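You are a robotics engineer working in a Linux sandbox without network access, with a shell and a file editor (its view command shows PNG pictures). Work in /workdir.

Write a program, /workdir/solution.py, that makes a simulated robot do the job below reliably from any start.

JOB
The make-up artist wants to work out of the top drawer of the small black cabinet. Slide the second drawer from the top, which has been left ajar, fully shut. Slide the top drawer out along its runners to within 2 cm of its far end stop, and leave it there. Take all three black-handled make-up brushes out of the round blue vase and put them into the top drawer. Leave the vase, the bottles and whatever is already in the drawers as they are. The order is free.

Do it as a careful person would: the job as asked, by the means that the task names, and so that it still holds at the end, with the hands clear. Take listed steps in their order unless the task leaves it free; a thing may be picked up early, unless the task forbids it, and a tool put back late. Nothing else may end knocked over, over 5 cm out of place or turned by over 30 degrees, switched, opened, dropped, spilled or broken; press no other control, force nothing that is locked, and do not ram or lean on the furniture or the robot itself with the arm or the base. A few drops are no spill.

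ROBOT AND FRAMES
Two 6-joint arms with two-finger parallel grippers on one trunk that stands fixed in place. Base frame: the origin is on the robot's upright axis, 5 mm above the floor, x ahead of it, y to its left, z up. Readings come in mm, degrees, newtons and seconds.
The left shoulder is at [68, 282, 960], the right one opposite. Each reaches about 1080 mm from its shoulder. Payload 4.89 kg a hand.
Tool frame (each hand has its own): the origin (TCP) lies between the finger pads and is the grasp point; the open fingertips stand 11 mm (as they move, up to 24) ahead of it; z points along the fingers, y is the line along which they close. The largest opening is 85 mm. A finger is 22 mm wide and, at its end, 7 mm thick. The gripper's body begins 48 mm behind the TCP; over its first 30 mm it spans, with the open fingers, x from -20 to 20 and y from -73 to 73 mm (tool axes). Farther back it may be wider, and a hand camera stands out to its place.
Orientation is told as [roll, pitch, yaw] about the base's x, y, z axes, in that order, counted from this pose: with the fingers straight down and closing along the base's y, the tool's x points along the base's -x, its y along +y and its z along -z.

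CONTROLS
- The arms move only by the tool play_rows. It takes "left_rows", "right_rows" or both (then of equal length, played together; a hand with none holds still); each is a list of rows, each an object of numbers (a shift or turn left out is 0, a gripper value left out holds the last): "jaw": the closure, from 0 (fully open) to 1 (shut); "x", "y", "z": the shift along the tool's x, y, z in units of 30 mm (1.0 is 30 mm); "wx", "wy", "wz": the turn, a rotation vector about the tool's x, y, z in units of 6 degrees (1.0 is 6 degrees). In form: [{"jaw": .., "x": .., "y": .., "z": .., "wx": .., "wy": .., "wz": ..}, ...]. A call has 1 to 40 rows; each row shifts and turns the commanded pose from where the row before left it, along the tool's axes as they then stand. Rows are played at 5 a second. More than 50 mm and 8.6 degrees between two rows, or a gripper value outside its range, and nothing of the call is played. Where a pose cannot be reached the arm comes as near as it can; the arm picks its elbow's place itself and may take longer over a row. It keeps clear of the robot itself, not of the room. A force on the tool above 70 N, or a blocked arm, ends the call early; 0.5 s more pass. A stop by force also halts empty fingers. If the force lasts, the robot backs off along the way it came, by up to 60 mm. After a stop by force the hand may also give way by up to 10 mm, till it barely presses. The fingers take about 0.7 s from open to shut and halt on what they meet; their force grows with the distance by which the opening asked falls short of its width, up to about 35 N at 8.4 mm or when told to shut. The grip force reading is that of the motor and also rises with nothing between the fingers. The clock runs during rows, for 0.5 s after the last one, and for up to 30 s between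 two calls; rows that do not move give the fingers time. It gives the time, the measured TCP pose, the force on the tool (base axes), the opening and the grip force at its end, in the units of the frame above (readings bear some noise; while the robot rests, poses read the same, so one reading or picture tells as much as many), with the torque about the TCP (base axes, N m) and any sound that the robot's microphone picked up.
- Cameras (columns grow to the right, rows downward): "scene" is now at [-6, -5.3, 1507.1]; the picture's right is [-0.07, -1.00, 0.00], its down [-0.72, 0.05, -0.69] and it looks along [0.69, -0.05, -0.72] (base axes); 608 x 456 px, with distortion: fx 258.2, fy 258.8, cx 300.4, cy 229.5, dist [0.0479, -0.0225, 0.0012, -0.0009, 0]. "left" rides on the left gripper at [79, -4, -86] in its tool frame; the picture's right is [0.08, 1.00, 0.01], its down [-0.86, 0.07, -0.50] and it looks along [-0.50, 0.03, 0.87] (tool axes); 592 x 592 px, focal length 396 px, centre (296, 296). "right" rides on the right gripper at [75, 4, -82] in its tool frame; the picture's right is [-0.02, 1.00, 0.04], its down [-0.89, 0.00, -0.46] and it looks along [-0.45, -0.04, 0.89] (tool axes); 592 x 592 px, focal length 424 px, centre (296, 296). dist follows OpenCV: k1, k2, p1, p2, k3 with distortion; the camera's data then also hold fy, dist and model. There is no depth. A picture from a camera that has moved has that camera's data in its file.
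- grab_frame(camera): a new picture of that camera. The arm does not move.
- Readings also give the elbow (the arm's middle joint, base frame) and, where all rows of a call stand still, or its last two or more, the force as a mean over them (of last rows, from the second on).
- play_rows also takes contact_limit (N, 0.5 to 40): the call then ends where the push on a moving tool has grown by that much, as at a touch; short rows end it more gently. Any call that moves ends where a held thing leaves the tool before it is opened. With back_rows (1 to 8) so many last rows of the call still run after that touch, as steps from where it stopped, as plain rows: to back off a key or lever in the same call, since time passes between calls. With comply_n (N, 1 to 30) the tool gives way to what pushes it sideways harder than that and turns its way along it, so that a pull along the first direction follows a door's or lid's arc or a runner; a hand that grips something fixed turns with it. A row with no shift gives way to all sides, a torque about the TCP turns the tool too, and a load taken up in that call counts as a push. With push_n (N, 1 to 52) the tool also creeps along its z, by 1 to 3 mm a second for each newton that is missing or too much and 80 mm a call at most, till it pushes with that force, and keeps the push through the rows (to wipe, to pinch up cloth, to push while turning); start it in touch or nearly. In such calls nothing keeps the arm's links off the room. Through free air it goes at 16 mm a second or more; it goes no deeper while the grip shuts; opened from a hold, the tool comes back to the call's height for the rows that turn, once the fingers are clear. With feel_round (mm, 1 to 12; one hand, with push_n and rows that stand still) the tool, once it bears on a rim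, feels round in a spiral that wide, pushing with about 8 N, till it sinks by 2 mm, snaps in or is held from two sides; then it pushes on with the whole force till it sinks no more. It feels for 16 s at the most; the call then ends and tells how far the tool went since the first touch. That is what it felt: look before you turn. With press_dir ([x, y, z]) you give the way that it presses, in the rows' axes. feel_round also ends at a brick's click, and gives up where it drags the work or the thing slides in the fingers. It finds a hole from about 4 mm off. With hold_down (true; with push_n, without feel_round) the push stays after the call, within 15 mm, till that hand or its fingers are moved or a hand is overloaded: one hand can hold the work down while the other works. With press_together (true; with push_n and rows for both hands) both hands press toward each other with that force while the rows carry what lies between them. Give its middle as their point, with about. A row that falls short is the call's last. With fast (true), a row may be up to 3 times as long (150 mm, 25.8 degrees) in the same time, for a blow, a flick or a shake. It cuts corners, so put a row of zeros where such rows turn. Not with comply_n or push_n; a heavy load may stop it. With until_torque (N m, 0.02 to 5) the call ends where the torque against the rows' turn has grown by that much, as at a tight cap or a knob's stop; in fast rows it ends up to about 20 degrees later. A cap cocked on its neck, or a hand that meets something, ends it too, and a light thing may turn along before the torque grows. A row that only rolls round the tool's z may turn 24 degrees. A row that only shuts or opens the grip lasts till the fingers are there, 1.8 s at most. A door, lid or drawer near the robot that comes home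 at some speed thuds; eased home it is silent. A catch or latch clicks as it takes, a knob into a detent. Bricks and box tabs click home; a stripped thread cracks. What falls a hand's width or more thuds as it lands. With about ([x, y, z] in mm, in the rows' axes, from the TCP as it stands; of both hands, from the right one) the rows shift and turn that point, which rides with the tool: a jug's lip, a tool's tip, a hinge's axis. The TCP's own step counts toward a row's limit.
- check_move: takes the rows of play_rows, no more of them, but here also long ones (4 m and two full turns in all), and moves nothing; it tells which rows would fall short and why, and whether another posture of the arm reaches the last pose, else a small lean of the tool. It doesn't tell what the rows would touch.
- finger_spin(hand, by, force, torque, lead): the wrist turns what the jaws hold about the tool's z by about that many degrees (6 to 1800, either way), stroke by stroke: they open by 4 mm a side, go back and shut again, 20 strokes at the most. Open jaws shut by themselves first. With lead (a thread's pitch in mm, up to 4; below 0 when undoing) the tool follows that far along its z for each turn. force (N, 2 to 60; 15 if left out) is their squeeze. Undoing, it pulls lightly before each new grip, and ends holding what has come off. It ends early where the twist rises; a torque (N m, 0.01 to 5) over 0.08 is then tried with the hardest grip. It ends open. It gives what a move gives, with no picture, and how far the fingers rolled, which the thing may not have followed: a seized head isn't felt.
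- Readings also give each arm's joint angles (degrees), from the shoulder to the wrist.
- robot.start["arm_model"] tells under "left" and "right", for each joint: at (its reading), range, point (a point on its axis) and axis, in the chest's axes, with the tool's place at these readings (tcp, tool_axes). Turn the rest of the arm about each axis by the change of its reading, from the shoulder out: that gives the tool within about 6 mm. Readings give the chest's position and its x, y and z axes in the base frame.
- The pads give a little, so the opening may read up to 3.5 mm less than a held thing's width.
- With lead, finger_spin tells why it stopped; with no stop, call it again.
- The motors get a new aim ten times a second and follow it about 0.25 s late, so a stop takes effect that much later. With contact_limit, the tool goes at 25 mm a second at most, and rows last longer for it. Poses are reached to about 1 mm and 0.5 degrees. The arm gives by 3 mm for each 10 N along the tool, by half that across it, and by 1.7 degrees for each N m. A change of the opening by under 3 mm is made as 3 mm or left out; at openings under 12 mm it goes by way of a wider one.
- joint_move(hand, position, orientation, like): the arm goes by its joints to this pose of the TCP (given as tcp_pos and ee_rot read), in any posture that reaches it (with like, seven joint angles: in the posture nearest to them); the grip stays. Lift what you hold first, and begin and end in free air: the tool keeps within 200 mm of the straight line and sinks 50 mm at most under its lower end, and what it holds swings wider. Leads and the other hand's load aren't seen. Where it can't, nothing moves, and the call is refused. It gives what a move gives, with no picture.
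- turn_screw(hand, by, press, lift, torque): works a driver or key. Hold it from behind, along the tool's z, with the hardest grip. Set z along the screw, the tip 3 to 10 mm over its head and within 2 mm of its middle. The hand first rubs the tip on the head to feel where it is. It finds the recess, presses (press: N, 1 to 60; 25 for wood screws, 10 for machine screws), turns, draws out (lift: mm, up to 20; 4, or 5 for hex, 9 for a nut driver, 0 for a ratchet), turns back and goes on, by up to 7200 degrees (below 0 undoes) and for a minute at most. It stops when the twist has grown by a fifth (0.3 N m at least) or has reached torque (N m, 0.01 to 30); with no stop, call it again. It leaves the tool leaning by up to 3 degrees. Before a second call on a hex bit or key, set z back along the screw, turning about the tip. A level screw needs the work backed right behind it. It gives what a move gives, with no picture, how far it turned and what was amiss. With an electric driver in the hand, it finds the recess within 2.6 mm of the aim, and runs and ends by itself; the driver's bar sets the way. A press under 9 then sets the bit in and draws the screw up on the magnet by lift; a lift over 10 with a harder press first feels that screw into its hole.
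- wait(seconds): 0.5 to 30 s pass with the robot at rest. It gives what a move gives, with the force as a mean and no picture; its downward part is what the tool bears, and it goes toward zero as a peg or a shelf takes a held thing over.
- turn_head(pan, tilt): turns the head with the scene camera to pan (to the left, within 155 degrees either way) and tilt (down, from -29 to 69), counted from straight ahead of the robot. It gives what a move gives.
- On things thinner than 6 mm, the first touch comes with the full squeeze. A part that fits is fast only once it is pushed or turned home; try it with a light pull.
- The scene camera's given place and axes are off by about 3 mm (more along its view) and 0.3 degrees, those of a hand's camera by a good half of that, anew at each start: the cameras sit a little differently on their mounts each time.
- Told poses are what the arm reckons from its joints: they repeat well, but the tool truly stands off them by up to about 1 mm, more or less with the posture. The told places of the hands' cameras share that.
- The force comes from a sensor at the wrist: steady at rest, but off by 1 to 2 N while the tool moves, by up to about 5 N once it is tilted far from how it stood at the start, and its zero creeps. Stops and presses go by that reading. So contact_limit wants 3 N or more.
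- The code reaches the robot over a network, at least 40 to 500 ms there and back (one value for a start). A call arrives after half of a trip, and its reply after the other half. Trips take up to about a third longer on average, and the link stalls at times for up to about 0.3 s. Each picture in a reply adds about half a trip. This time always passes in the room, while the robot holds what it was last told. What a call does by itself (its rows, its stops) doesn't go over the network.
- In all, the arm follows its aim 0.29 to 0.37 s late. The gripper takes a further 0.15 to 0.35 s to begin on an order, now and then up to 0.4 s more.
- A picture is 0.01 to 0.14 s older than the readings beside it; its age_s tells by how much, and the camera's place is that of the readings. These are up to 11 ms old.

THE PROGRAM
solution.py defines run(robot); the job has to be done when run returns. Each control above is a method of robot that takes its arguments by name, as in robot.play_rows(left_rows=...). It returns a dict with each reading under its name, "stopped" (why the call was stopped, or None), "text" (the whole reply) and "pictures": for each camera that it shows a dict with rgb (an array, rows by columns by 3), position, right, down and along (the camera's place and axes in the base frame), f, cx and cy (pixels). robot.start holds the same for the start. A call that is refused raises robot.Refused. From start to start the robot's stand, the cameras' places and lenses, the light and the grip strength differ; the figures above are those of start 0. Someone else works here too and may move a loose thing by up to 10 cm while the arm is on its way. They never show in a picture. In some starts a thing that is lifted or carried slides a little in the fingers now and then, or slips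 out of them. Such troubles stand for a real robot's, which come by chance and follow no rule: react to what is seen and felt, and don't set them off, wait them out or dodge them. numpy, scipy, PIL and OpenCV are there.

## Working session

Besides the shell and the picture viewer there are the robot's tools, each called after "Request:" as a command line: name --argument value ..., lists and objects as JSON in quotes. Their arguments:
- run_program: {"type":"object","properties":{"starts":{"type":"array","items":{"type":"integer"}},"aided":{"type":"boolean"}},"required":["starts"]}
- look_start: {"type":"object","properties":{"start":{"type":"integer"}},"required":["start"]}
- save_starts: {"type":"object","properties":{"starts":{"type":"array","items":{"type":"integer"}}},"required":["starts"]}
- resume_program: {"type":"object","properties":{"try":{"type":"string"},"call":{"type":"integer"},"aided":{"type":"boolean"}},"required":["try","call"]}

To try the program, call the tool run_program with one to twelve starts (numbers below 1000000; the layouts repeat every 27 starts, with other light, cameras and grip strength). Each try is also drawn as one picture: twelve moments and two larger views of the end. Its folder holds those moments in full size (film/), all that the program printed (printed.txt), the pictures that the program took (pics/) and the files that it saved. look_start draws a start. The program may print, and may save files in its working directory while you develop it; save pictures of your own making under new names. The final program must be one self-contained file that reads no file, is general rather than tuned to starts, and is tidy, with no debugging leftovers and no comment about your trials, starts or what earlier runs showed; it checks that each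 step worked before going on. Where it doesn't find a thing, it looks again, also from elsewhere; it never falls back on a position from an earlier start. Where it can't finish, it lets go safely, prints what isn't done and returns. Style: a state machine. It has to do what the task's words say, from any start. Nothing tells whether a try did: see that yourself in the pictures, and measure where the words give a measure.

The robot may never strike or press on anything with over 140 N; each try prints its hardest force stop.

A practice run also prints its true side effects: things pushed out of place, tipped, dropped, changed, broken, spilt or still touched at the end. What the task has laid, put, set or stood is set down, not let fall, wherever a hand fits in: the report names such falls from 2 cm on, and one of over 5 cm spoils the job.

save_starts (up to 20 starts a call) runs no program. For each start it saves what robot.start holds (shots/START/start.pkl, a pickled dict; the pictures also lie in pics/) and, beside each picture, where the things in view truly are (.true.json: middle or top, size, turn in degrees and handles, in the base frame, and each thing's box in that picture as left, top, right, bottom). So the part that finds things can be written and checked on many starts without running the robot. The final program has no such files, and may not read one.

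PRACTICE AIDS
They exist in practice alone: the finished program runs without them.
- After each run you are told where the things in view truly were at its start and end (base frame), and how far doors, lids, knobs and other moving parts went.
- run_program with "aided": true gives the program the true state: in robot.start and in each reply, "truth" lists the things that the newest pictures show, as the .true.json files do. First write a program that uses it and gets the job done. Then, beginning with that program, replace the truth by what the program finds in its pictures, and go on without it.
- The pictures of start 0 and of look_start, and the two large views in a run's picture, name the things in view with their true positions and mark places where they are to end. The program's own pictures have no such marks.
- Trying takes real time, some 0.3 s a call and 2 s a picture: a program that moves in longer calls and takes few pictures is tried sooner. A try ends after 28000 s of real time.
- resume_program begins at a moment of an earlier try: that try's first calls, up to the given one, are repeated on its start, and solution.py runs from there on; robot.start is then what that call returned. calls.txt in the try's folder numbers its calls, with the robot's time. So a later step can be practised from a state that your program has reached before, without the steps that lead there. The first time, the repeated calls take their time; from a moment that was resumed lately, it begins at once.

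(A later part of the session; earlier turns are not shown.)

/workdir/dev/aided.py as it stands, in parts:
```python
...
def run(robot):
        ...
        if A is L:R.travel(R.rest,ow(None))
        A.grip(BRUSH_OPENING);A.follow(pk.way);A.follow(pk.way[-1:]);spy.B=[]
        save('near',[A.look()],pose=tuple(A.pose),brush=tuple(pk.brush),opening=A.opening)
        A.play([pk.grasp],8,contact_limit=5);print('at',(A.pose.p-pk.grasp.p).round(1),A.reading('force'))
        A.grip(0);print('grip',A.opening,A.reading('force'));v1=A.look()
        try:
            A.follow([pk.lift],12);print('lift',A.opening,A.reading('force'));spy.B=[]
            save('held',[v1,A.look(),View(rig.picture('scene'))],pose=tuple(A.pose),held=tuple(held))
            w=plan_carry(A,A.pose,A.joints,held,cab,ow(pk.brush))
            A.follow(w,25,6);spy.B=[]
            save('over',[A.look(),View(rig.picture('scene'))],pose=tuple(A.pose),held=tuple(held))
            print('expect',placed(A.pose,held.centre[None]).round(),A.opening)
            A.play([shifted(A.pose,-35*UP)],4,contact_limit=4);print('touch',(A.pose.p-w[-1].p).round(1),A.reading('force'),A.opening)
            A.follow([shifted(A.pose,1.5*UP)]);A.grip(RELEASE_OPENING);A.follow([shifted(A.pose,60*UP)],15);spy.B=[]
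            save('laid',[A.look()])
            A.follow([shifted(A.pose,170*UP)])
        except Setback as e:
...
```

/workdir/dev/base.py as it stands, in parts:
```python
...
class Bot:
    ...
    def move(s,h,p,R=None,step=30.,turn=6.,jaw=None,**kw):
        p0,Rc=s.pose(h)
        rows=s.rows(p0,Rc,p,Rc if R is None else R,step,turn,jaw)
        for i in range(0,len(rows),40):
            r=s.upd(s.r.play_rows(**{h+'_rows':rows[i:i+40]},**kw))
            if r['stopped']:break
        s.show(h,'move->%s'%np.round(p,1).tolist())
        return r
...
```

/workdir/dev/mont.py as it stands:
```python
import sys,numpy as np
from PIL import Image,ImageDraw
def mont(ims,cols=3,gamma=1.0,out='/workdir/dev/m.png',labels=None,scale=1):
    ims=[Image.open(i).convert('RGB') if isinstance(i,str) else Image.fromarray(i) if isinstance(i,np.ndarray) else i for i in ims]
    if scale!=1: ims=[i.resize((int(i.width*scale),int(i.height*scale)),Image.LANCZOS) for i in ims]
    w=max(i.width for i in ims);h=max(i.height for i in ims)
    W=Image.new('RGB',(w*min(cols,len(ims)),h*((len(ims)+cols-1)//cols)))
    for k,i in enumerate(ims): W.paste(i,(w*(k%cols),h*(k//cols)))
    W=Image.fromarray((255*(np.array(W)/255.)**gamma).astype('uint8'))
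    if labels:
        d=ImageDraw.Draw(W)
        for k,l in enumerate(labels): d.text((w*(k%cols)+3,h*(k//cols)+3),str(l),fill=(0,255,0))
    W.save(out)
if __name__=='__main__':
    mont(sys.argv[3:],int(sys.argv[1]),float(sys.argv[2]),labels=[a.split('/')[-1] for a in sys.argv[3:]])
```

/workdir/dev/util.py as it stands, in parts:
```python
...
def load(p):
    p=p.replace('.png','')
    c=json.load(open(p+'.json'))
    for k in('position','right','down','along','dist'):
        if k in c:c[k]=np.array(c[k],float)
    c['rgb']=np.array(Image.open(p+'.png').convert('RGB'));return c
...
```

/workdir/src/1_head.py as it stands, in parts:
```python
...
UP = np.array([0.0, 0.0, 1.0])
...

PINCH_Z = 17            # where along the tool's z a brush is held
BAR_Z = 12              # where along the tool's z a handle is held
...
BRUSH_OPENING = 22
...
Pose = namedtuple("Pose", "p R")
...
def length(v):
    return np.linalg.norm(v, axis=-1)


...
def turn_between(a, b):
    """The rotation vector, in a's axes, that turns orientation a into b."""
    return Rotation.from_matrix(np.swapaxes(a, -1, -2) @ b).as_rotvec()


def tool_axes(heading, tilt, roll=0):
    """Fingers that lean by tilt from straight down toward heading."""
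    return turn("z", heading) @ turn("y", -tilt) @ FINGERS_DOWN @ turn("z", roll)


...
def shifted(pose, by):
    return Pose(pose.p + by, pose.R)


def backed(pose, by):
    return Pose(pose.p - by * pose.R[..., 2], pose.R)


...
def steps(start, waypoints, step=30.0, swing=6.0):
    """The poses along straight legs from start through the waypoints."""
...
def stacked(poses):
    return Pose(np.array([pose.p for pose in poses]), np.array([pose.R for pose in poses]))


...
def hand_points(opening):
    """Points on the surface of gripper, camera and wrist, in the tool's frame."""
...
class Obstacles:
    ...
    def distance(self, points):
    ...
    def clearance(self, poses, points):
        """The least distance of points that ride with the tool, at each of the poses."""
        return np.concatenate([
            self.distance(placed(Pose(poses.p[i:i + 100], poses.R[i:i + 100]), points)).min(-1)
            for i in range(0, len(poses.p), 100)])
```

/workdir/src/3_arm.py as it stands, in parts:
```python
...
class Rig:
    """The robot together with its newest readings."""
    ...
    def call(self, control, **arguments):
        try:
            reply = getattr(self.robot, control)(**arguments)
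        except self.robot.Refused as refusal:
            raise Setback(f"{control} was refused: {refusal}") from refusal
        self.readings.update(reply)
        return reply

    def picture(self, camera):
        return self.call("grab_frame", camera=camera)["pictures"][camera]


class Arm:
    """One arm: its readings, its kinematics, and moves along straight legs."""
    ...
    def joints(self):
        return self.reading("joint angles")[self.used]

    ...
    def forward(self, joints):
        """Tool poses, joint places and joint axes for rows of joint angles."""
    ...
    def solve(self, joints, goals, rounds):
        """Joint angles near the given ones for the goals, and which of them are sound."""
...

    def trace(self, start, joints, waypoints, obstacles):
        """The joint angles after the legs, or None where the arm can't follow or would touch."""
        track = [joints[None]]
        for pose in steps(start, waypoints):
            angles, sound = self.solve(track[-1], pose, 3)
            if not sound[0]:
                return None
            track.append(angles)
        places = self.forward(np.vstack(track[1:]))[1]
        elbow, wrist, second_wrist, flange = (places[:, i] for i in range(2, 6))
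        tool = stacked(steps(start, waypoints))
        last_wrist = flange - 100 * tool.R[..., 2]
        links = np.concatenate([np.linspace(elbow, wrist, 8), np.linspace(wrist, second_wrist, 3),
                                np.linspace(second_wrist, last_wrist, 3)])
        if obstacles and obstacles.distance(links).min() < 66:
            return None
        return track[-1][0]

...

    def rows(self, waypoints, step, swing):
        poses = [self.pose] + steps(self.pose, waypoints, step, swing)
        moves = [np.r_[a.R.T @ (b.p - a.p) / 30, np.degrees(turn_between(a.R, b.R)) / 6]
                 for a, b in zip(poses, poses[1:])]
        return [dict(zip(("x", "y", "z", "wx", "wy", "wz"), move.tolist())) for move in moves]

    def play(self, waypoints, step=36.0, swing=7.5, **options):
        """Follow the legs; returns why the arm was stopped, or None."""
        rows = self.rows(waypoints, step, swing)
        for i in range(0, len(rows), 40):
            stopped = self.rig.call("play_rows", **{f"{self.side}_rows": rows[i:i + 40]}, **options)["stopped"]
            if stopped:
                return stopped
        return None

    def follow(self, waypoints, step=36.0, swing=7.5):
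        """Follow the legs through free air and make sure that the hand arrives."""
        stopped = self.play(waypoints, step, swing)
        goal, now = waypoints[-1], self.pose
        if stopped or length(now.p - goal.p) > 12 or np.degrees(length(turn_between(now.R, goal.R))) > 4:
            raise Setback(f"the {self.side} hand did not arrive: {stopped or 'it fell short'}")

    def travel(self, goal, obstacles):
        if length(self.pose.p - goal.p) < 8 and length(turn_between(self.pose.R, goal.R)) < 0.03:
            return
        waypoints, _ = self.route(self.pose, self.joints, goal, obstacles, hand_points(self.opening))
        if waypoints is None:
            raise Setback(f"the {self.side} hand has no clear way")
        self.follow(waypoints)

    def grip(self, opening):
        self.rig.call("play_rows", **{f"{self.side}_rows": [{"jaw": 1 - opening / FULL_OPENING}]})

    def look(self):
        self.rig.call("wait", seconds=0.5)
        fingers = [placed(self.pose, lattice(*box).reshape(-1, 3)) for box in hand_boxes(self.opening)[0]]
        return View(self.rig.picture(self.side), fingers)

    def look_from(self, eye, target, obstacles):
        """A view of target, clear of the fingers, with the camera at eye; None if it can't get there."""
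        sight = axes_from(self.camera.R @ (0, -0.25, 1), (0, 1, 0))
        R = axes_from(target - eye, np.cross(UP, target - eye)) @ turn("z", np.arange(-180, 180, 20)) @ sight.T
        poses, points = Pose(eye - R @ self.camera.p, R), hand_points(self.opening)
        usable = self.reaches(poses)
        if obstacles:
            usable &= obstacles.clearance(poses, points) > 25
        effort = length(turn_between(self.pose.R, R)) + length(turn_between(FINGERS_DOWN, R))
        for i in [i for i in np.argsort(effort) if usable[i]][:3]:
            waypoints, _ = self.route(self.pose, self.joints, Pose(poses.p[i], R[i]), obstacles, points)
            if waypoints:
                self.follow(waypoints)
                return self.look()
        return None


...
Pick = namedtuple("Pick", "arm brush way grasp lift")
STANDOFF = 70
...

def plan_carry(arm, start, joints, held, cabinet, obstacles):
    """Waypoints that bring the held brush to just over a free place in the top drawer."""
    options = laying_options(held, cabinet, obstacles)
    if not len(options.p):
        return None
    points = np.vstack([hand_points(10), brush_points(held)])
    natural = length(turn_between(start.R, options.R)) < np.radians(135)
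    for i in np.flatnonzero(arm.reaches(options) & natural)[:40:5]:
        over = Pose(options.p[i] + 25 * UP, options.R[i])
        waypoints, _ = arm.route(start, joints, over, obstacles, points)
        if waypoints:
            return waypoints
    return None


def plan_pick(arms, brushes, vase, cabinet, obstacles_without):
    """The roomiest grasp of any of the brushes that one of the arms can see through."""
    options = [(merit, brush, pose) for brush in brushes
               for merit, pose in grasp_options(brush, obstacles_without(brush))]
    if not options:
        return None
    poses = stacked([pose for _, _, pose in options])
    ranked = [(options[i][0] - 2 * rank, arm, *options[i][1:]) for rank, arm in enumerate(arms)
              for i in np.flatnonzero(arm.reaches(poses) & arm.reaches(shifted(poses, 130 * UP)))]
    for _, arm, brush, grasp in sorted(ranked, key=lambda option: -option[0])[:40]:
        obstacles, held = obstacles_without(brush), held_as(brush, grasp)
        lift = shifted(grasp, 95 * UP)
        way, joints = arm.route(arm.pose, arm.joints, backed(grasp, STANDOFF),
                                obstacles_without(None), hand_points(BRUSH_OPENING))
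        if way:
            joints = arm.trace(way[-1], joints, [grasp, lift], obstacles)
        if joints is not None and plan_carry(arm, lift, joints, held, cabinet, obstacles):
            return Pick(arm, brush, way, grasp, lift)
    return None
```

Request:
run_program --starts '[9]' --aided true

```text
start 9: the program crashed; ended at 28 s after 17 calls; force stops 0; side effects: none; picture: runs/005_start9/film.png
truly, at the start (base frame, mm): black cabinet second drawer middle [720.0, 127.0, 531.0], slid to 98.1 (shut 0.0, open 300.0); black cabinet top drawer middle [818.0, 134.0, 721.0], slid to 0.0 (shut 0.0, open 300.0); make-up brush middle [747.0, -23.0, 946.0], turned -179.0 degrees; make-up brush middle [774.0, 5.0, 946.0], turned 76.0 degrees; make-up brush middle [784.0, -32.0, 946.0], turned -44.0 degrees; smoothing lotion bottle middle [788.0, 222.0, 978.0], turned 44.0 degrees; mousse bottle middle [698.0, -36.0, 937.0], turned -36.0 degrees; scalp tonic bottle middle [786.0, 119.0, 945.0], turned -51.0 degrees; texture lotion bottle middle [860.0, 108.0, 991.0], turned 26.0 degrees
truly, at the end (base frame, mm): black cabinet second drawer middle [720.0, 127.0, 531.0], slid to 98.1 (shut 0.0, open 300.0); black cabinet top drawer middle [818.0, 134.0, 721.0], slid to 0.0 (shut 0.0, open 300.0); make-up brush middle [747.0, -23.0, 946.0], turned -179.0 degrees; make-up brush middle [774.0, 5.0, 946.0], turned 76.0 degrees; make-up brush middle [784.0, -32.0, 946.0], turned -44.0 degrees; mousse bottle middle [698.0, -36.0, 937.0], turned -36.0 degrees; globe vase middle [769.0, -16.0, 907.0], turned 16.0 degrees; scalp tonic bottle middle [786.0, 119.0, 945.0], turned -51.0 degrees; comb middle [788.0, 132.0, 481.0], turned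 4.0 degrees
truly, parts that move: black cabinet second drawer slides from 0 (shut) to 300 (open) mm: 98.1 at the start, 98.1 to 98.1 on the way, 98.1 at the end; black cabinet top drawer slides from 0 (shut) to 300 (open) mm: 0 at the start, 0 to 0 on the way, 0 at the end
cabinet t 16.9 3 views [([747.0, -23.0, 946.0], -179.0, 9), ([774.0, 5.0, 946.0], 76.0, 9), ([784.0, -32.0, 946.0], -44.0, 9)]
Traceback (most recent call last):
  File "solution.py", line 548, in run
    save('handle%d'%level,[L.look_from(h+d*direction(cab.yaw+az,el),h,ob) for az,el,d in((170,55,300),(160,18,280))],level=level)
                           ~~~~~~~~~~~^^^^^^^^^^^^^^^^^^^^^^^^^^^^^^^^^^^
  File "solution.py", line 423, in look_from
    self.follow(waypoints)
    ~~~~~~~~~~~^^^^^^^^^^^
  File "solution.py", line 393, in follow
    raise Setback(f"the {self.side} hand did not arrive: {stopped or 'it fell short'}")
<run_path>.Setback: the left hand did not arrive: it fell short
```

```bash
cd /workdir; tail -4 runs/005_start9/calls.txt; cat > dev/e3.py <<'E'
def run(robot):
    print(robot.start['text']); print(robot.start.keys())
    rig=Rig(robot);L=Arm(rig,'left')
    for d in ([0,0,30],[-200,0,0],[900,0,0]):
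        r=robot.check_move(left_rows=L.rows([shifted(L.pose,np.array(d))],80,8))
        print({k:v for k,v in r.items() if k!='truth'})
E
cat src/1_head.py src/3_arm.py dev/e3.py > solution.py
```

```text
14 24.1 s play_rows
15 25.6 s wait
16 25.9 s grab_frame
17 28.2 s play_rows
```

Request:
resume_program --try "005_start9" --call 17

```text
start 9: the program ran to its end; ended at 30 s after 4 calls; force stops 0; side effects: none; picture: runs/006_start9/film.png
truly, at the start (base frame, mm): black cabinet second drawer middle [720.0, 127.0, 531.0], slid to 98.1 (shut 0.0, open 300.0); black cabinet top drawer middle [818.0, 134.0, 721.0], slid to 0.0 (shut 0.0, open 300.0); make-up brush middle [747.0, -23.0, 946.0], turned -179.0 degrees; make-up brush middle [774.0, 5.0, 946.0], turned 76.0 degrees; make-up brush middle [784.0, -32.0, 946.0], turned -44.0 degrees; smoothing lotion bottle middle [788.0, 222.0, 978.0], turned 44.0 degrees; mousse bottle middle [698.0, -36.0, 937.0], turned -36.0 degrees; scalp tonic bottle middle [786.0, 119.0, 945.0], turned -51.0 degrees; texture lotion bottle middle [860.0, 108.0, 991.0], turned 26.0 degrees
truly, at the end (base frame, mm): black cabinet second drawer middle [720.0, 127.0, 531.0], slid to 98.1 (shut 0.0, open 300.0); black cabinet top drawer middle [818.0, 134.0, 721.0], slid to 0.0 (shut 0.0, open 300.0); make-up brush middle [747.0, -23.0, 946.0], turned -179.0 degrees; make-up brush middle [774.0, 5.0, 946.0], turned 76.0 degrees; make-up brush middle [784.0, -32.0, 946.0], turned -44.0 degrees; mousse bottle middle [698.0, -36.0, 937.0], turned -36.0 degrees; globe vase middle [769.0, -16.0, 907.0], turned 16.0 degrees; scalp tonic bottle middle [786.0, 119.0, 945.0], turned -51.0 degrees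; comb middle [788.0, 132.0, 481.0], turned 4.0 degrees
truly, parts that move: black cabinet second drawer slides from 0 (shut) to 300 (open) mm: 98.1 at the start, 98.1 to 98.1 on the way, 98.1 at the end; black cabinet top drawer slides from 0 (shut) to 300 (open) mm: 0 at the start, 0 to 0 on the way, 0 at the end
time_s: 28.2
left_tcp_pos: [417.2, 124.5, 722.1]
left_ee_rot: [21.1, -34.2, -32.5]
left_force: [-1.9, 0.6, 0.1]
left_wrist_torque: [-0.04, -0.24, -0.03]
left_opening: 85.1
left_gripper_force: 0.0
left_joint angles: [34.3, 48.8, 0.0, 140.8, 223.2, 112.2, 1.6]
left_elbow: [320.1, 234.0, 1239.9]
left hand out of reach, approached as far as the arm can: row 5 (row 5: the arm would meet the robot's body; short by 16.0 mm and 7.0 degrees)
right_tcp_pos: [399.3, -439.2, 1150.5]
right_ee_rot: [0.0, -0.3, 0.1]
right_force: [0.9, 0.2, -0.1]
right_wrist_torque: [-0.02, 0.13, -0.01]
right_opening: 85.1
right_gripper_force: 0.1
right_joint angles: [-26.6, -24.8, 0.0, 108.0, 83.5, 89.9, -26.7]
right_elbow: [-96.8, -334.1, 1345.9]
left joints allow a turn about the tool's z of: [170.0, -170.0]
chest position: [-0.0, -0.1, 960.0]
chest axes: [[1.0, 0.0, 0.0], [0.0, 1.0, 0.0], [0.0, 0.0, 1.0]]
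head pan, tilt: [4.9, 48.0]
dict_keys(['stopped', 'text', 'time_s', 'left_tcp_pos', 'left_ee_rot', 'left_force', 'left_wrist_torque', 'left_opening', 'left_gripper_force', 'left_joint angles', 'left_elbow', 'left hand out of reach, approached as far as the arm can', 'right_tcp_pos', 'right_ee_rot', 'right_force', 'right_wrist_torque', 'right_opening', 'right_gripper_force', 'right_joint angles', 'right_elbow', "left joints allow a turn about the tool's z of", 'chest position', 'chest axes', 'head pan, tilt', 'pictures', 'arm_model'])
{'stopped': None, 'text': 'every row is in reach', 'every row is in reach': '', 'pictures': {}}
{'stopped': None, 'text': "left hand would fall short: row 1, 2, 3 (row 1: the arm would meet the robot's body; short by 65.0 mm and 0.0 degrees; no clear posture reaches the last pose from here)", 'left hand would fall short': "row 1, 2, 3 (row 1: the arm would meet the robot's body; short by 65.0 mm and 0.0 degrees; no clear posture reaches the last pose from here)", 'pictures': {}}
{'stopped': None, 'text': 'left hand would fall short: row 9, 10, 11, 12 (row 9: joint 3 at its end (1 is at the shoulder); short by 32.0 mm and 0.0 degrees; no clear posture reaches the last pose from here)', 'left hand would fall short': 'row 9, 10, 11, 12 (row 9: joint 3 at its end (1 is at the shoulder); short by 32.0 mm and 0.0 degrees; no clear posture reaches the last pose from here)', 'pictures': {}}
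```

```bash
cd /workdir; cat > dev/e3.py <<'E'
import re
def run(robot):
    rig=Rig(robot);L,R=Arm(rig,'left'),Arm(rig,'right')
    for a in (L,R): a.travel(a.rest,None)
    rig.call('turn_head',pan=0,tilt=69);rig.picture('scene')
    for A in (L,R):
      for y,z in ((10,758),(120,758),(220,758),(10,570),(220,570)):
        for t in (25,35,45,60):
            Rr=tool_axes(0,t,90*A.sign)
            a=backed(Pose(np.array([600.,y,z]),Rr),12);b=shifted(a,np.array([-359.,0,0]))
            poses=[A.pose]+steps(A.pose,[a],300,40);n=len(poses)-1;poses+=steps(a,[b],10)
            moves = [np.r_[a.R.T @ (b.p - a.p) / 30, np.degrees(turn_between(a.R, b.R)) / 6] for a, b in zip(poses, poses[1:])]
            rows=[dict(zip(("x", "y", "z", "wx", "wy", "wz"), move.tolist())) for move in moves][:40]
            r=robot.check_move(**{A.side+'_rows':rows})['text']
            m=re.search(r'\(row (\d+): ([^;]*)',r)
            if m:
                k=int(m.group(1));q=A.joints[None]
                for p in steps(A.pose,poses[1:k]):q,ok=A.solve(q,p,4)
                P=A.forward(q)[1][0]
                print(A.side,y,z,t,'min x',600-10*(k-1-n),m.group(2)[:40],'elbow',P[2].round(),'w1',P[3].round(),'w2',P[4].round(),'w3',(P[5]-100*Rr[:,2]).round())
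            else: print(A.side,y,z,t,r)
    L.look_from(np.array([600.,500,1000]),np.array([100.,0,700]),None)
E
cat src/1_head.py src/3_arm.py dev/e3.py > solution.py; cat >> solution.py <<'E'
class View:
    def __init__(s,*a):pass
E
```

```text
(no output)
```

Request:
run_program --starts '[2]' --aided true

```text
start 2: the program ran to its end; ended at 17 s after 49 calls; force stops 0; side effects: none; picture: runs/007_start2/film.png
truly, at the start (base frame, mm): black cabinet second drawer middle [742.0, 6.0, 535.0], slid to 127.3 (shut 0.0, open 300.0); black cabinet top drawer middle [869.0, -7.0, 725.0], slid to 0.0 (shut 0.0, open 300.0); make-up brush middle [769.0, -141.0, 950.0], turned 167.0 degrees; make-up brush middle [806.0, -130.0, 950.0], turned 47.0 degrees; make-up brush middle [797.0, -167.0, 950.0], turned -73.0 degrees; mousse bottle middle [719.0, -152.0, 932.0], turned -46.0 degrees; smoothing lotion bottle middle [857.0, 97.0, 971.0], turned 144.0 degrees; scalp tonic bottle middle [786.0, -39.0, 950.0], turned -75.0 degrees; globe vase middle [791.0, -146.0, 911.0], turned -13.0 degrees; volume lotion bottle middle [876.0, -169.0, 994.0], turned -16.0 degrees
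truly, at the end (base frame, mm): black cabinet second drawer middle [742.0, 6.0, 535.0], slid to 127.3 (shut 0.0, open 300.0); black cabinet top drawer middle [869.0, -7.0, 725.0], slid to 0.0 (shut 0.0, open 300.0); make-up brush middle [769.0, -141.0, 950.0], turned 167.0 degrees; inside of the black cabinet top drawer top [936.0, -15.0, 672.0], turned -6.0 degrees; make-up brush middle [806.0, -130.0, 950.0], turned 47.0 degrees; make-up brush middle [797.0, -167.0, 950.0], turned -73.0 degrees; smoothing lotion bottle middle [857.0, 97.0, 971.0], turned 144.0 degrees
truly, parts that move: black cabinet second drawer slides from 0 (shut) to 300 (open) mm: 127.3 at the start, 127.3 to 127.3 on the way, 127.3 at the end; black cabinet top drawer slides from 0 (shut) to 300 (open) mm: 0 at the start, 0 to 0 on the way, 0 at the end
would meet the robot's body elbow [ 287. -152. 1200.] w1 [ 312. -123.  810.] w2 [217. -39. 810.] w3 [260.  10. 885.]
right 120 758 25 min x 260 the arm would meet the robot's body elbow [ 151. -198. 1311.] w1 [230. -21. 970.] w2 [114.  30. 970.] w3 [154. 120. 988.]
right 120 758 35 min x 280 the arm would meet the robot's body elbow [ 153. -174. 1294.] w1 [216. -17. 941.] w2 [ 99.  31. 941.] w3 [135. 120. 966.]
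right 120 758 45 min x 290 the arm would meet the robot's body elbow [ 151. -145. 1271.] w1 [199. -12. 906.] w2 [ 79.  31. 906.] w3 [111. 120. 938.]
right 120 758 60 min x 470 the arm would meet the robot's body elbow [ 249. -115. 1188.] w1 [317. -10. 816.] w2 [211.  59. 816.] w3 [250. 120. 885.]
right 220 758 25 min x 320 the arm would meet the other arm elbow [ 179. -152. 1268.] w1 [287.  77. 969.] w2 [172. 131. 969.] w3 [213. 220. 988.]
right 220 758 35 min x 370 the arm would meet the other arm elbow [ 192. -136. 1248.] w1 [297.  78. 937.] w2 [183. 134. 937.] w3 [225. 220. 966.]
right 220 758 45 min x 420 the arm would meet the other arm elbow [ 209. -117. 1218.] w1 [312.  81. 896.] w2 [199. 139. 896.] w3 [241. 220. 938.]
right 220 758 60 min x 470 the arm would meet the robot's body elbow [ 231.  -85. 1158.] w1 [326.  92. 822.] w2 [214. 152. 822.] w3 [250. 220. 885.]
right 10 570 25 min x 390 the arm would meet the robot's body elbow [ 312. -144. 1162.] w1 [ 310. -146.  770.] w2 [218. -59. 770.] w3 [283.  10. 800.]
right 10 570 35 min x 430 the arm would meet the robot's body elbow [ 325. -132. 1126.] w1 [ 315. -143.  735.] w2 [223. -55. 735.] w3 [285.  10. 778.]
right 10 570 45 min x 410 the arm would meet the robot's body elbow [ 307.  -98. 1086.] w1 [ 277. -135.  697.] w2 [178. -56. 697.] w3 [231.  10. 750.]
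right 10 570 60 min x 430 the arm would meet the robot's body elbow [ 305.  -76. 1013.] w1 [ 271. -121.  625.] w2 [169. -46. 625.] w3 [210.  10. 697.]
right 220 570 25 min x 370 the arm would meet the robot's body elbow [ 243.  -77. 1131.] w1 [327.  73. 778.] w2 [216. 135. 778.] w3 [263. 220. 800.]
right 220 570 35 min x 410 the arm would meet the robot's body elbow [ 250.  -67. 1102.] w1 [329.  75. 746.] w2 [219. 138. 746.] w3 [265. 220. 778.]
right 220 570 45 min x 420 the arm would meet the robot's body elbow [ 243.  -52. 1070.] w1 [312.  81. 708.] w2 [199. 139. 708.] w3 [241. 220. 750.]
right 220 570 60 min x 430 the arm would meet the robot's body elbow [ 232.  -34. 1004.] w1 [292.  93. 638.] w2 [176. 147. 638.] w3 [210. 220. 697.]
```

```bash
cd /workdir; head -24 runs/007_start2/printed.txt | sed "s/the arm would meet//"; cd runs/007_start2/pics; python3 /workdir/dev/mont.py 2 0.8 $(ls *.png | tail -2)
```

```text
left 10 758 25 min x 260  the robot's body elbow [ 153.  254. 1340.] w1 [211. 159. 965.] w2 [103.  93. 965.] w3 [154.  10. 988.]
left 10 758 35 min x 280  the robot's body elbow [ 165.  218. 1319.] w1 [200. 154. 934.] w2 [ 89.  93. 934.] w3 [135.  10. 966.]
left 10 758 45 min x 290  the robot's body elbow [ 172.  174. 1288.] w1 [185. 148. 897.] w2 [ 71.  92. 897.] w3 [111.  10. 938.]
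left 10 758 60 min x 480  the robot's body elbow [ 295.  159. 1200.] w1 [309. 144. 809.] w2 [216.  57. 809.] w3 [260.  10. 885.]
left 120 758 25 min x 260  the robot's body elbow [ 170.  290. 1350.] w1 [183. 276. 958.] w2 [ 89. 190. 958.] w3 [154. 120. 988.]
left 120 758 35 min x 280  the robot's body elbow [ 205.  235. 1314.] w1 [174. 271. 925.] w2 [ 77. 190. 925.] w3 [135. 120. 966.]
left 120 758 45 min x 290  the robot's body elbow [ 229.  174. 1263.] w1 [164. 264. 887.] w2 [ 61. 190. 887.] w3 [111. 120. 938.]
left 120 758 60 min x 490  the robot's body elbow [ 356.  216. 1187.] w1 [293. 257. 803.] w2 [223. 151. 803.] w3 [270. 120. 885.]
left 220 758 25 min x 360  the robot's body elbow [ 246.  355. 1337.] w1 [204. 368. 947.] w2 [166. 247. 947.] w3 [253. 220. 988.]
left 220 758 35 min x 380  the robot's body elbow [ 325.  324. 1279.] w1 [196. 367. 911.] w2 [156. 246. 911.] w3 [235. 220. 966.]
left 220 758 45 min x 420  the robot's body elbow [ 378.  309. 1219.] w1 [211. 363. 869.] w2 [172. 242. 869.] w3 [241. 220. 938.]
left 220 758 60 min x 490  the robot's body elbow [ 423.  308. 1150.] w1 [256. 356. 799.] w2 [221. 234. 799.] w3 [270. 220. 885.]
left 10 570 25 min x 400  the robot's body elbow [ 326.  155. 1160.] w1 [313. 167. 768.] w2 [225.  76. 768.] w3 [293.  10. 800.]
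left 10 570 35 min x 430  the robot's body elbow [ 334.  140. 1124.] w1 [310. 163. 733.] w2 [221.  73. 733.] w3 [285.  10. 778.]
left 10 570 45 min x 420  the robot's body elbow [ 323.  109. 1081.] w1 [281. 156. 695.] w2 [186.  73. 695.] w3 [241.  10. 750.]
left 10 570 60 min x 430  the robot's body elbow [ 315.   83. 1009.] w1 [268. 142. 624.] w2 [168.  64. 624.] w3 [210.  10. 697.]
left 220 570 25 min x 420  the robot's body elbow [ 450.  317. 1096.] w1 [255. 365. 759.] w2 [225. 242. 759.] w3 [313. 220. 800.]
left 220 570 35 min x 440  the robot's body elbow [ 461.  308. 1045.] w1 [247. 364. 722.] w2 [215. 241. 722.] w3 [295. 220. 778.]
left 220 570 45 min x 410  the robot's body elbow [460. 276. 964.] w1 [203. 364. 681.] w2 [162. 243. 681.] w3 [231. 220. 750.]
left 220 570 60 min x 490 joint 4 at its end (1 is at the shoulder elbow [466. 296. 937.] w1 [256. 356. 611.] w2 [221. 234. 611.] w3 [270. 220. 697.]
right 10 758 25 min x 260  the robot's body elbow [ 152. -246. 1337.] w1 [ 215. -138.  966.] w2 [105. -74. 966.] w3 [154.  10. 988.]
right 10 758 35 min x 280  the robot's body elbow [ 162. -212. 1317.] w1 [ 203. -133.  935.] w2 [ 91. -74. 935.] w3 [135.  10. 966.]
right 10 758 45 min x 290  the robot's body elbow [ 167. -172. 1288.] w1 [ 188. -127.  899.] w2 [ 73. -74. 899.] w3 [111.  10. 938.]
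right 10 758 60 min x 480  the robot's body elbow [ 287. -152. 1200.] w1 [ 312. -123.  810.] w2 [217. -39. 810.] w3 [260.  10. 885.]
```

View /workdir/dev/m.png

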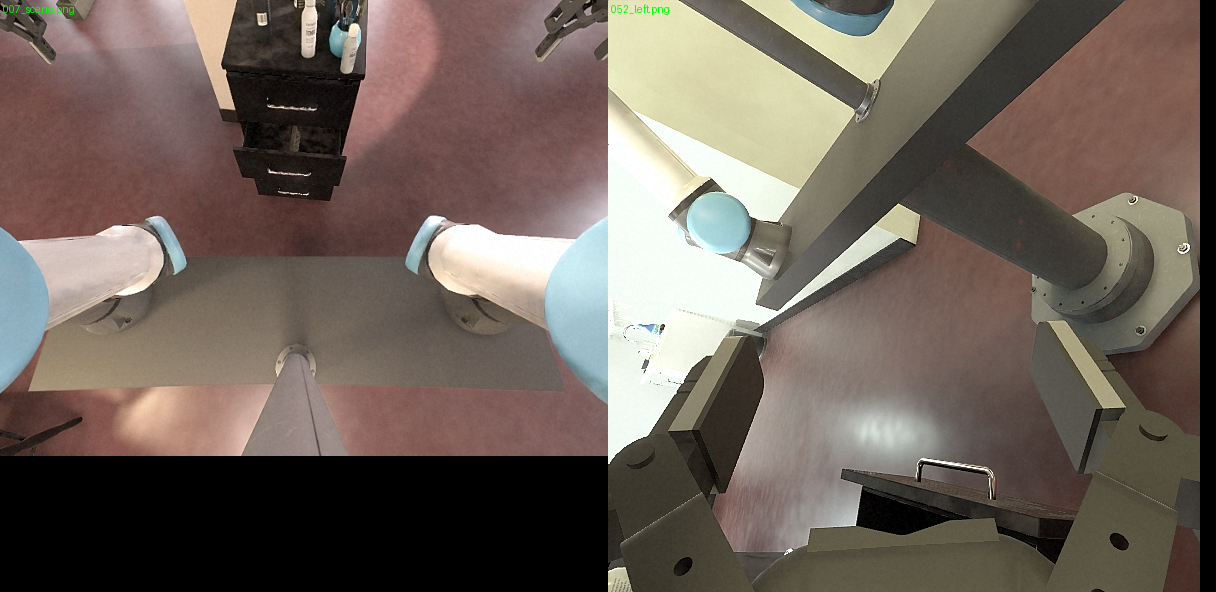

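```bash
cd /workdir
python3 - <<'E'
import re
s=open('src/3_arm.py').read()
a=s.index('    def trace(');b=s.index('    def play(')
s=s[:a]+'''    def rows(self, waypoints, step, swing):
        poses = [self.pose] + steps(self.pose, waypoints, step, swing)
        moves = [np.r_[a.R.T @ (b.p - a.p) / 30, np.degrees(turn_between(a.R, b.R)) / 6]
                 for a, b in zip(poses, poses[1:])]
        return [dict(zip(("x", "y", "z", "wx", "wy", "wz"), move.tolist())) for move in moves]

    def can_follow(self, waypoints, obstacles):
        """Whether the joints allow these legs, with the links clear of room and robot."""
        track = [self.joints[None]]
        for pose in steps(self.pose, waypoints):
            angles, sound = self.solve(track[-1], pose, 3)
            if not sound[0]:
                return False
            track.append(angles)
        tool, places, _ = self.forward(np.vstack(track[1:]))
        chain = [places[:, 2], places[:, 3], places[:, 4], places[:, 5] - 100 * tool.R[..., 2]]
        links = np.concatenate([np.linspace(a, b, 8) for a, b in zip(chain, chain[1:])])
        if obstacles and obstacles.distance(links).min() < LINK_RADIUS:
            return False
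        for scale in (2, 3, 5, 9):
            rows = self.rows(waypoints, 15 * scale, 4 * scale)
            if len(rows) <= 40:
                break
        return "fall short" not in self.rig.call("check_move", **{f"{self.side}_rows": rows})["text"]

    def route(self, goal, obstacles, points, after=()):
        """Waypoints, following on from after, that take the tool's points clear to the goal."""
        start = after[-1] if after else self.pose
        options = [[goal]]
        for height in max(start.p[2], goal.p[2]) + np.array([0, 40, 80, 130, 190]):
            first, last = (shifted(pose, (height - pose.p[2]) * UP) for pose in (start, goal))
            hub = Pose(np.array([480.0, (start.p[1] + goal.p[1]) / 2, height]), tool_axes(0, 25))
            options += [[first, last, goal], [first, Pose(last.p, start.R), last, goal],
                        [first, Pose(first.p, goal.R), last, goal], [first, hub, last, goal]]
        if obstacles:
            need = min(22, obstacles.clearance(stacked([start, goal]), points).min() - 1.5)
            options = (way for way in options
                       if obstacles.clearance(stacked(steps(start, way, 15, 4)), points).min() > need)
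        for way in itertools.islice(options, 8):
            if self.can_follow([*after, *way], obstacles):
                return way
        return None

'''+s[b:]
s=s.replace("waypoints, _ = self.route(self.pose, self.joints, goal, obstacles, hand_points(self.opening))","waypoints = self.route(goal, obstacles, hand_points(self.opening))")
s=s.replace("waypoints, _ = self.route(self.pose, self.joints, Pose(poses.p[i], R[i]), obstacles, points)","waypoints = self.route(Pose(poses.p[i], R[i]), obstacles, points)")
s=s.replace("if usable[i]][:3]:","if usable[i]][:12:3]:")
s=s.replace("def plan_carry(arm, start, joints, held, cabinet, obstacles):","def plan_carry(arm, held, cabinet, obstacles, after=()):")
s=s.replace("    natural = length(","    start = after[-1] if after else arm.pose\n    natural = length(")
s=s.replace("waypoints, _ = arm.route(start, joints, over, obstacles, points)","waypoints = arm.route(over, obstacles, points, after)")
a=s.index("        way, joints = arm.route(");b=s.index("            return Pick(")
s=s[:a]+'''        way = arm.route(backed(grasp, STANDOFF), obstacles_without(None), hand_points(BRUSH_OPENING))
        if way and plan_carry(arm, held, cabinet, obstacles, [*way, grasp, lift]):
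'''+s[b:]
open('src/3_arm.py','w').write(s)
s=open('src/1_head.py').read()
s=s.replace("PINCH_Z = 17 ","LINK_RADIUS = 66        # the arm's links, with a margin\nPINCH_Z = 17 ")
open('src/1_head.py','w').write(s)
s=open('dev/aided.py').read()
s=s.replace("plan_carry(A,A.pose,A.joints,held","plan_carry(A,held").replace("((170,55,300),(160,18,280))","((170,62,280),(155,22,230))")
open('dev/aided.py','w').write(s)
E
cat src/1_head.py src/3_arm.py dev/aided.py > solution.py
```

```text
(no output)
```

Request:
run_program --starts '[9]' --aided true

```text
start 9: the program ran to its end; ended at 419 s after 300 calls; force stops 0; side effects: none; picture: runs/008_start9/film.png
truly, at the start (base frame, mm): black cabinet second drawer middle [720.0, 127.0, 531.0], slid to 98.1 (shut 0.0, open 300.0); black cabinet top drawer middle [818.0, 134.0, 721.0], slid to 0.0 (shut 0.0, open 300.0); make-up brush middle [747.0, -23.0, 946.0], turned -179.0 degrees; make-up brush middle [774.0, 5.0, 946.0], turned 76.0 degrees; make-up brush middle [784.0, -32.0, 946.0], turned -44.0 degrees; smoothing lotion bottle middle [788.0, 222.0, 978.0], turned 44.0 degrees; mousse bottle middle [698.0, -36.0, 937.0], turned -36.0 degrees; scalp tonic bottle middle [786.0, 119.0, 945.0], turned -51.0 degrees; texture lotion bottle middle [860.0, 108.0, 991.0], turned 26.0 degrees
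truly, at the end (base frame, mm): black cabinet second drawer middle [818.0, 134.0, 531.0], slid to 0.1 (shut 0.0, open 300.0); black cabinet top drawer middle [522.0, 112.0, 721.0], slid to 296.8 (shut 0.0, open 300.0); inside of the black cabinet top drawer top [590.0, 117.0, 668.0], turned 4.0 degrees; make-up brush middle [490.0, 112.0, 675.0], turned 3.0 degrees; make-up brush middle [563.0, 7.0, 675.0], turned 65.0 degrees
truly, parts that move: black cabinet second drawer slides from 0 (shut) to 300 (open) mm: 98.1 at the start, 0 to 98.5 on the way, 0.1 at the end; black cabinet top drawer slides from 0 (shut) to 300 (open) mm: 0 at the start, 0 to 300 on the way, 296.8 at the end; black cabinet third drawer slides from 0 (shut) to 300 (open) mm: 0 at the start, 0 to 0 on the way, 0 at the end
8)]
vase t 239.7 4 views [([747.0, -23.0, 946.0], -179.0, 9), ([774.0, 5.0, 946.0], 76.0, 9), ([555.0, 11.0, 675.0], 64.0, 88)]
pick left [774.   5. 946.] heading -39 tilt 63 held [23.  0. 31.] [-0.87 -0.   -0.5 ] gap [9.81626718] plan s 16.6
near t 264.8 1 views [([747.0, -23.0, 946.0], -179.0, 9), ([774.0, 5.0, 946.0], 76.0, 9), ([555.0, 11.0, 675.0], 64.0, 88)]
at [ 0.1 -0.2  0.6] [-1.9  0.  -0.4]
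grip 11.0 [-2.2 -0.3 -0.7]
lift 11.0 [-2.1 -0.2 -0.8]
held t 276.8 3 views [([747.0, -23.0, 946.0], -179.0, 9), ([774.0, 5.0, 1040.0], 76.0, 9), ([555.0, 11.0, 675.0], 64.0, 88)]
over t 287.9 2 views [([747.0, -23.0, 946.0], -179.0, 9), ([486.0, 111.0, 705.0], 5.0, 88), ([555.0, 11.0, 675.0], 64.0, 88)]
expect [[486. 112. 705.]] 11.0
   STOP 291.6 stopped in row 9 (left hand): the force on the tool changed by as much as was asked; the commanded pose now lies on the row's line, as far along as th
touch [ -1.6   1.5 -22.9] [-0.3  0.4  0.6] 11.0
laid t 297.9 1 views [([747.0, -23.0, 946.0], -179.0, 9), ([487.0, 111.0, 675.0], 4.0, 88), ([561.0, 10.0, 675.0], 66.0, 88)]
drawer t 317.4 2 views [([747.0, -23.0, 946.0], -179.0, 9), ([487.0, 111.0, 675.0], 4.0, 88), ([561.0, 10.0, 675.0], 66.0, 88)]
vase t 335.6 4 views [([747.0, -23.0, 946.0], -179.0, 9), ([487.0, 111.0, 675.0], 4.0, 88), ([561.0, 10.0, 675.0], 66.0, 88)]
pick right [747. -23. 946.] heading 116 tilt 56 held [19.  0. 28.] [-0.87 -0.   -0.5 ] gap [6.39964715] plan s 4.0
near t 348.5 1 views [([747.0, -23.0, 946.0], -179.0, 9), ([487.0, 111.0, 675.0], 4.0, 88), ([561.0, 10.0, 675.0], 66.0, 88)]
at [-0.4 -0.7 -0.7] [ 0.1 -0.1  0.5]
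grip 10.6 [ 0.4 -0.4  0.5]
lift 10.6 [ 0.2 -0.3  0.4]
held t 360.7 3 views [([747.0, -23.0, 1041.0], -179.0, 9), ([487.0, 111.0, 675.0], 4.0, 88), ([561.0, 10.0, 675.0], 66.0, 88)]
over t 373.7 2 views [([464.0, 29.0, 704.0], 153.0, 87), ([487.0, 111.0, 675.0], 4.0, 88), ([561.0, 10.0, 675.0], 66.0, 88)]
expect [[464.  28. 705.]] 10.6
   STOP 376.7 stopped in row 6 (right hand): the force on the tool changed by as much as was asked; the commanded pose now lies on the row's line, as far along as t
touch [ -0.6   0.7 -11.5] [ 1.1 -0.9  0.2] 10.6
laid t 383.0 1 views [([421.0, 37.0, 675.0], 177.0, 88), ([490.0, 112.0, 675.0], 3.0, 88), ([563.0, 7.0, 675.0], 65.0, 88)]
drawer t 396.0 2 views [([421.0, 37.0, 675.0], 177.0, 88), ([490.0, 112.0, 675.0], 3.0, 88), ([563.0, 7.0, 675.0], 65.0, 88)]
vase t 413.6 4 views [([490.0, 112.0, 675.0], 3.0, 88), ([563.0, 7.0, 675.0], 65.0, 88)]
```

```bash
cd /workdir; head -28 runs/008_start9/printed.txt | cut -c1-330
```

```text
cabinet t 18.6 3 views [([747.0, -23.0, 946.0], -179.0, 9), ([774.0, 5.0, 946.0], 76.0, 9), ([784.0, -32.0, 946.0], -44.0, 9)]
handle1 t 28.1 1 views [([747.0, -23.0, 946.0], -179.0, 9), ([774.0, 5.0, 946.0], 76.0, 9), ([784.0, -32.0, 946.0], -44.0, 9)]
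grip 9.5 [-1.2 -0.2  3.4]
   STOP 50.0 stopped in row 12 (left hand): the force on the tool changed by as much as was asked; the commanded pose now lies on the row's line, as far along as t
slid [98.51655736  0.37138434  0.1       ] [ 0.30182818 -0.70636092  0.28469477] 9.5 [-2.   0.8 -0.4] 50.0
handle0 t 68.5 2 views [([747.0, -23.0, 946.0], -179.0, 9), ([774.0, 5.0, 946.0], 76.0, 9), ([784.0, -32.0, 946.0], -44.0, 9)]
grip 9.9 [ 1.8 -0.7  0.2]
   STOP 92.8 stopped in row 33 (left hand): the force on the tool changed by as much as was asked; the commanded pose now lies on the row's line, as far along as t
slid [-2.99983007e+02 -7.22618733e-02 -1.00000000e-01] [-0.29999695 -0.56691375  0.28037359] 9.5 [-1.8 -1.9 -0.5] 92.8
drawer t 117.2 3 views [([747.0, -23.0, 946.0], -179.0, 9), ([774.0, 5.0, 946.0], 76.0, 9), ([784.0, -32.0, 946.0], -44.0, 9)]
top t 136.0 4 views [([747.0, -23.0, 946.0], -179.0, 9), ([774.0, 5.0, 946.0], 76.0, 9), ([784.0, -32.0, 946.0], -44.0, 9)]
{'globe vase': ([769.0, -16.0, 907.0], [92.0, 90.0, 74.0]), 'comb': ([788.0, 132.0, 481.0], [175.0, 40.0, 4.0]), 'cotton bud pot': ([586.0, 116.0, 713.0], [72.0, 72.0, 90.0])}
vase t 152.6 4 views [([747.0, -23.0, 946.0], -179.0, 9), ([774.0, 5.0, 946.0], 76.0, 9), ([784.0, -32.0, 946.0], -44.0, 9)]
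pick right [784. -32. 946.] heading 80 tilt 65 held [23. -0. 30.] [-0.87  0.   -0.5 ] gap [15.63860749] plan s 5.6
near t 165.6 1 views [([747.0, -23.0, 946.0], -179.0, 9), ([774.0, 5.0, 946.0], 76.0, 9), ([784.0, -32.0, 946.0], -44.0, 9)]
at [0.1 0.5 0.3] [ 0.2  1.  -0.2]
grip 11.0 [ 0.   0.9 -0.3]
lift 11.0 [ 0.   1.2 -0.3]
held t 177.7 3 views [([747.0, -23.0, 946.0], -179.0, 9), ([774.0, 5.0, 946.0], 76.0, 9), ([783.0, -31.0, 1040.0], -43.0, 9)]
over t 194.1 2 views [([747.0, -23.0, 946.0], -179.0, 9), ([774.0, 5.0, 946.0], 76.0, 9), ([555.0, 12.0, 703.0], 63.0, 87)]
expect [[556.  11. 703.]] 11.0
   STOP 197.7 stopped in row 9 (right hand): the force on the tool changed by as much as was asked; the commanded pose now lies on the row's line, as far along as t
touch [  0.7  -2.9 -24.5] [ 1.2 -0.6  1. ] 11.0
laid t 204.2 1 views [([747.0, -23.0, 946.0], -179.0, 9), ([774.0, 5.0, 946.0], 76.0, 9), ([555.0, 11.0, 675.0], 64.0, 88)]
drawer t 222.2 2 views [([747.0, -23.0, 946.0], -179.0, 9), ([774.0, 5.0, 946.0], 76.0, 9), ([555.0, 11.0, 675.0], 64.0, 88)]
vase t 239.7 4 views [([747.0, -23.0, 946.0], -179.0, 9), ([774.0, 5.0, 946.0], 76.0, 9), ([555.0, 11.0, 675.0], 64.0, 88)]
pick left [774.   5. 946.] heading -39 tilt 63 held [23.  0. 31.] [-0.87 -0.   -0.5 ] gap [9.81626718] plan s 16.6
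near t 264.8 1 views [([747.0, -23.0, 946.0], -179.0, 9), ([774.0, 5.0, 946.0], 76.0, 9), ([555.0, 11.0, 675.0], 64.0, 88)]
```

View /workdir/runs/008_start9/film.png

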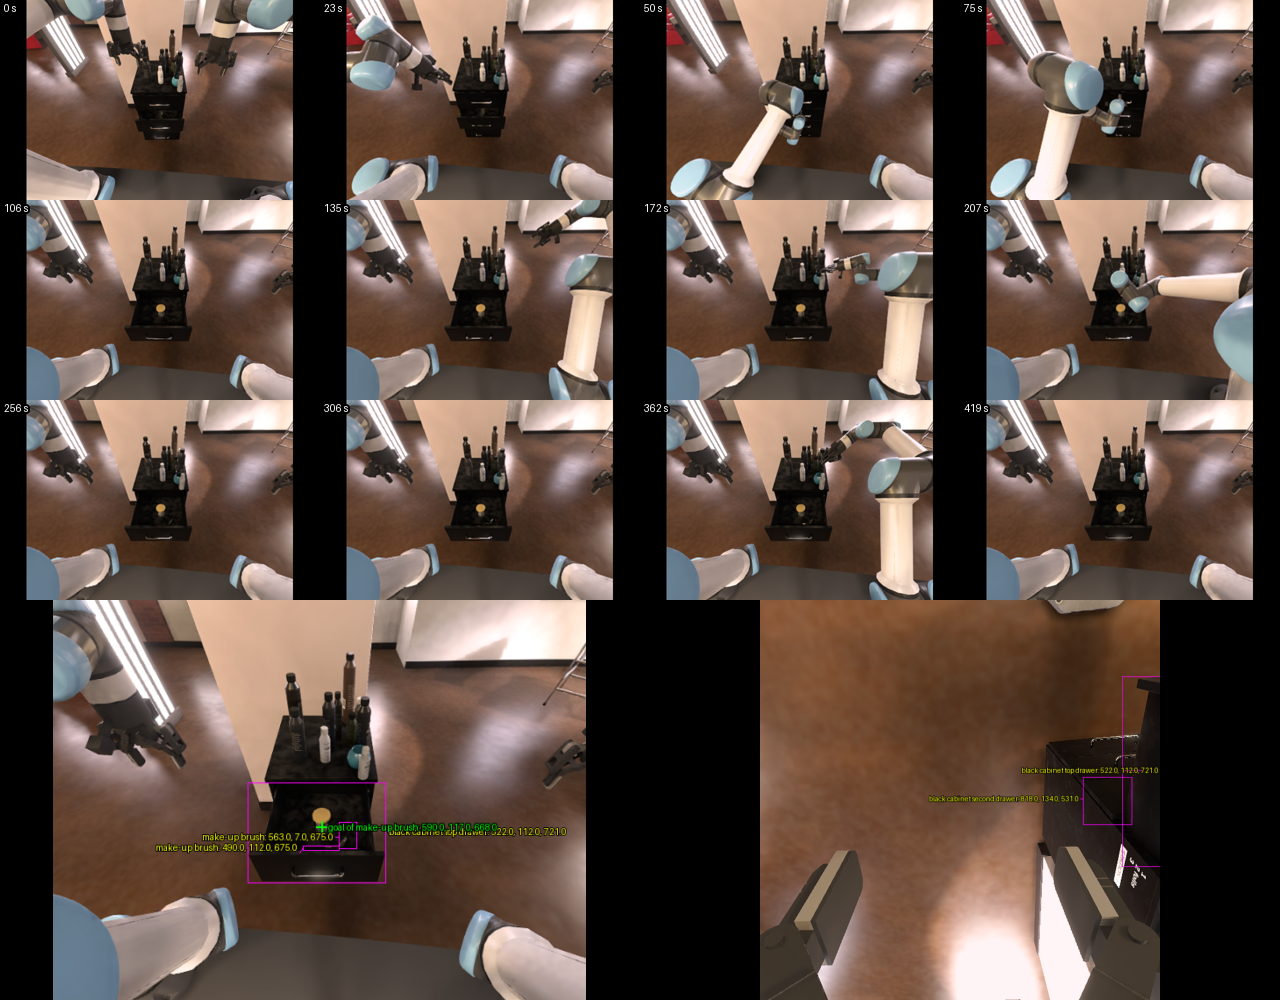

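```bash
cd /workdir; ls runs/008_start9; cat >> dev/util.py <<'E'
def loadset(p):
    d=pickle.load(open(p,'rb'))
    for pic,_ in d['views']: pic['rgb']=cv2.imdecode(pic['rgb'],1)
    return d
E
cat > dev/t.py <<'E'
from util import *
fs=sorted(glob.glob('/workdir/runs/008_start9/set*.pkl'))
g=lambda *ix:[p['rgb'] for i in ix for p,_ in loadset(fs[i])['views']]
mont(g(0,1,2,3),3,0.8,scale=.75)
mont(g(4,5,6)+g(7)[:1]+g(10),4,0.8,out='/workdir/dev/m2.png',scale=.8)
E
python3 dev/t.py
```

```text
calls.txt
film
film.png
pics
printed.txt
set00_cabinet.pkl
set01_handle1.pkl
set02_handle0.pkl
set03_drawer.pkl
set04_top.pkl
set05_vase.pkl
set06_near.pkl
set07_held.pkl
set08_over.pkl
set09_laid.pkl
set10_drawer.pkl
set11_vase.pkl
set12_near.pkl
set13_held.pkl
set14_over.pkl
set15_laid.pkl
set16_drawer.pkl
set17_vase.pkl
set18_near.pkl
set19_held.pkl
set20_over.pkl
set21_laid.pkl
set22_drawer.pkl
set23_vase.pkl
solution.py
```

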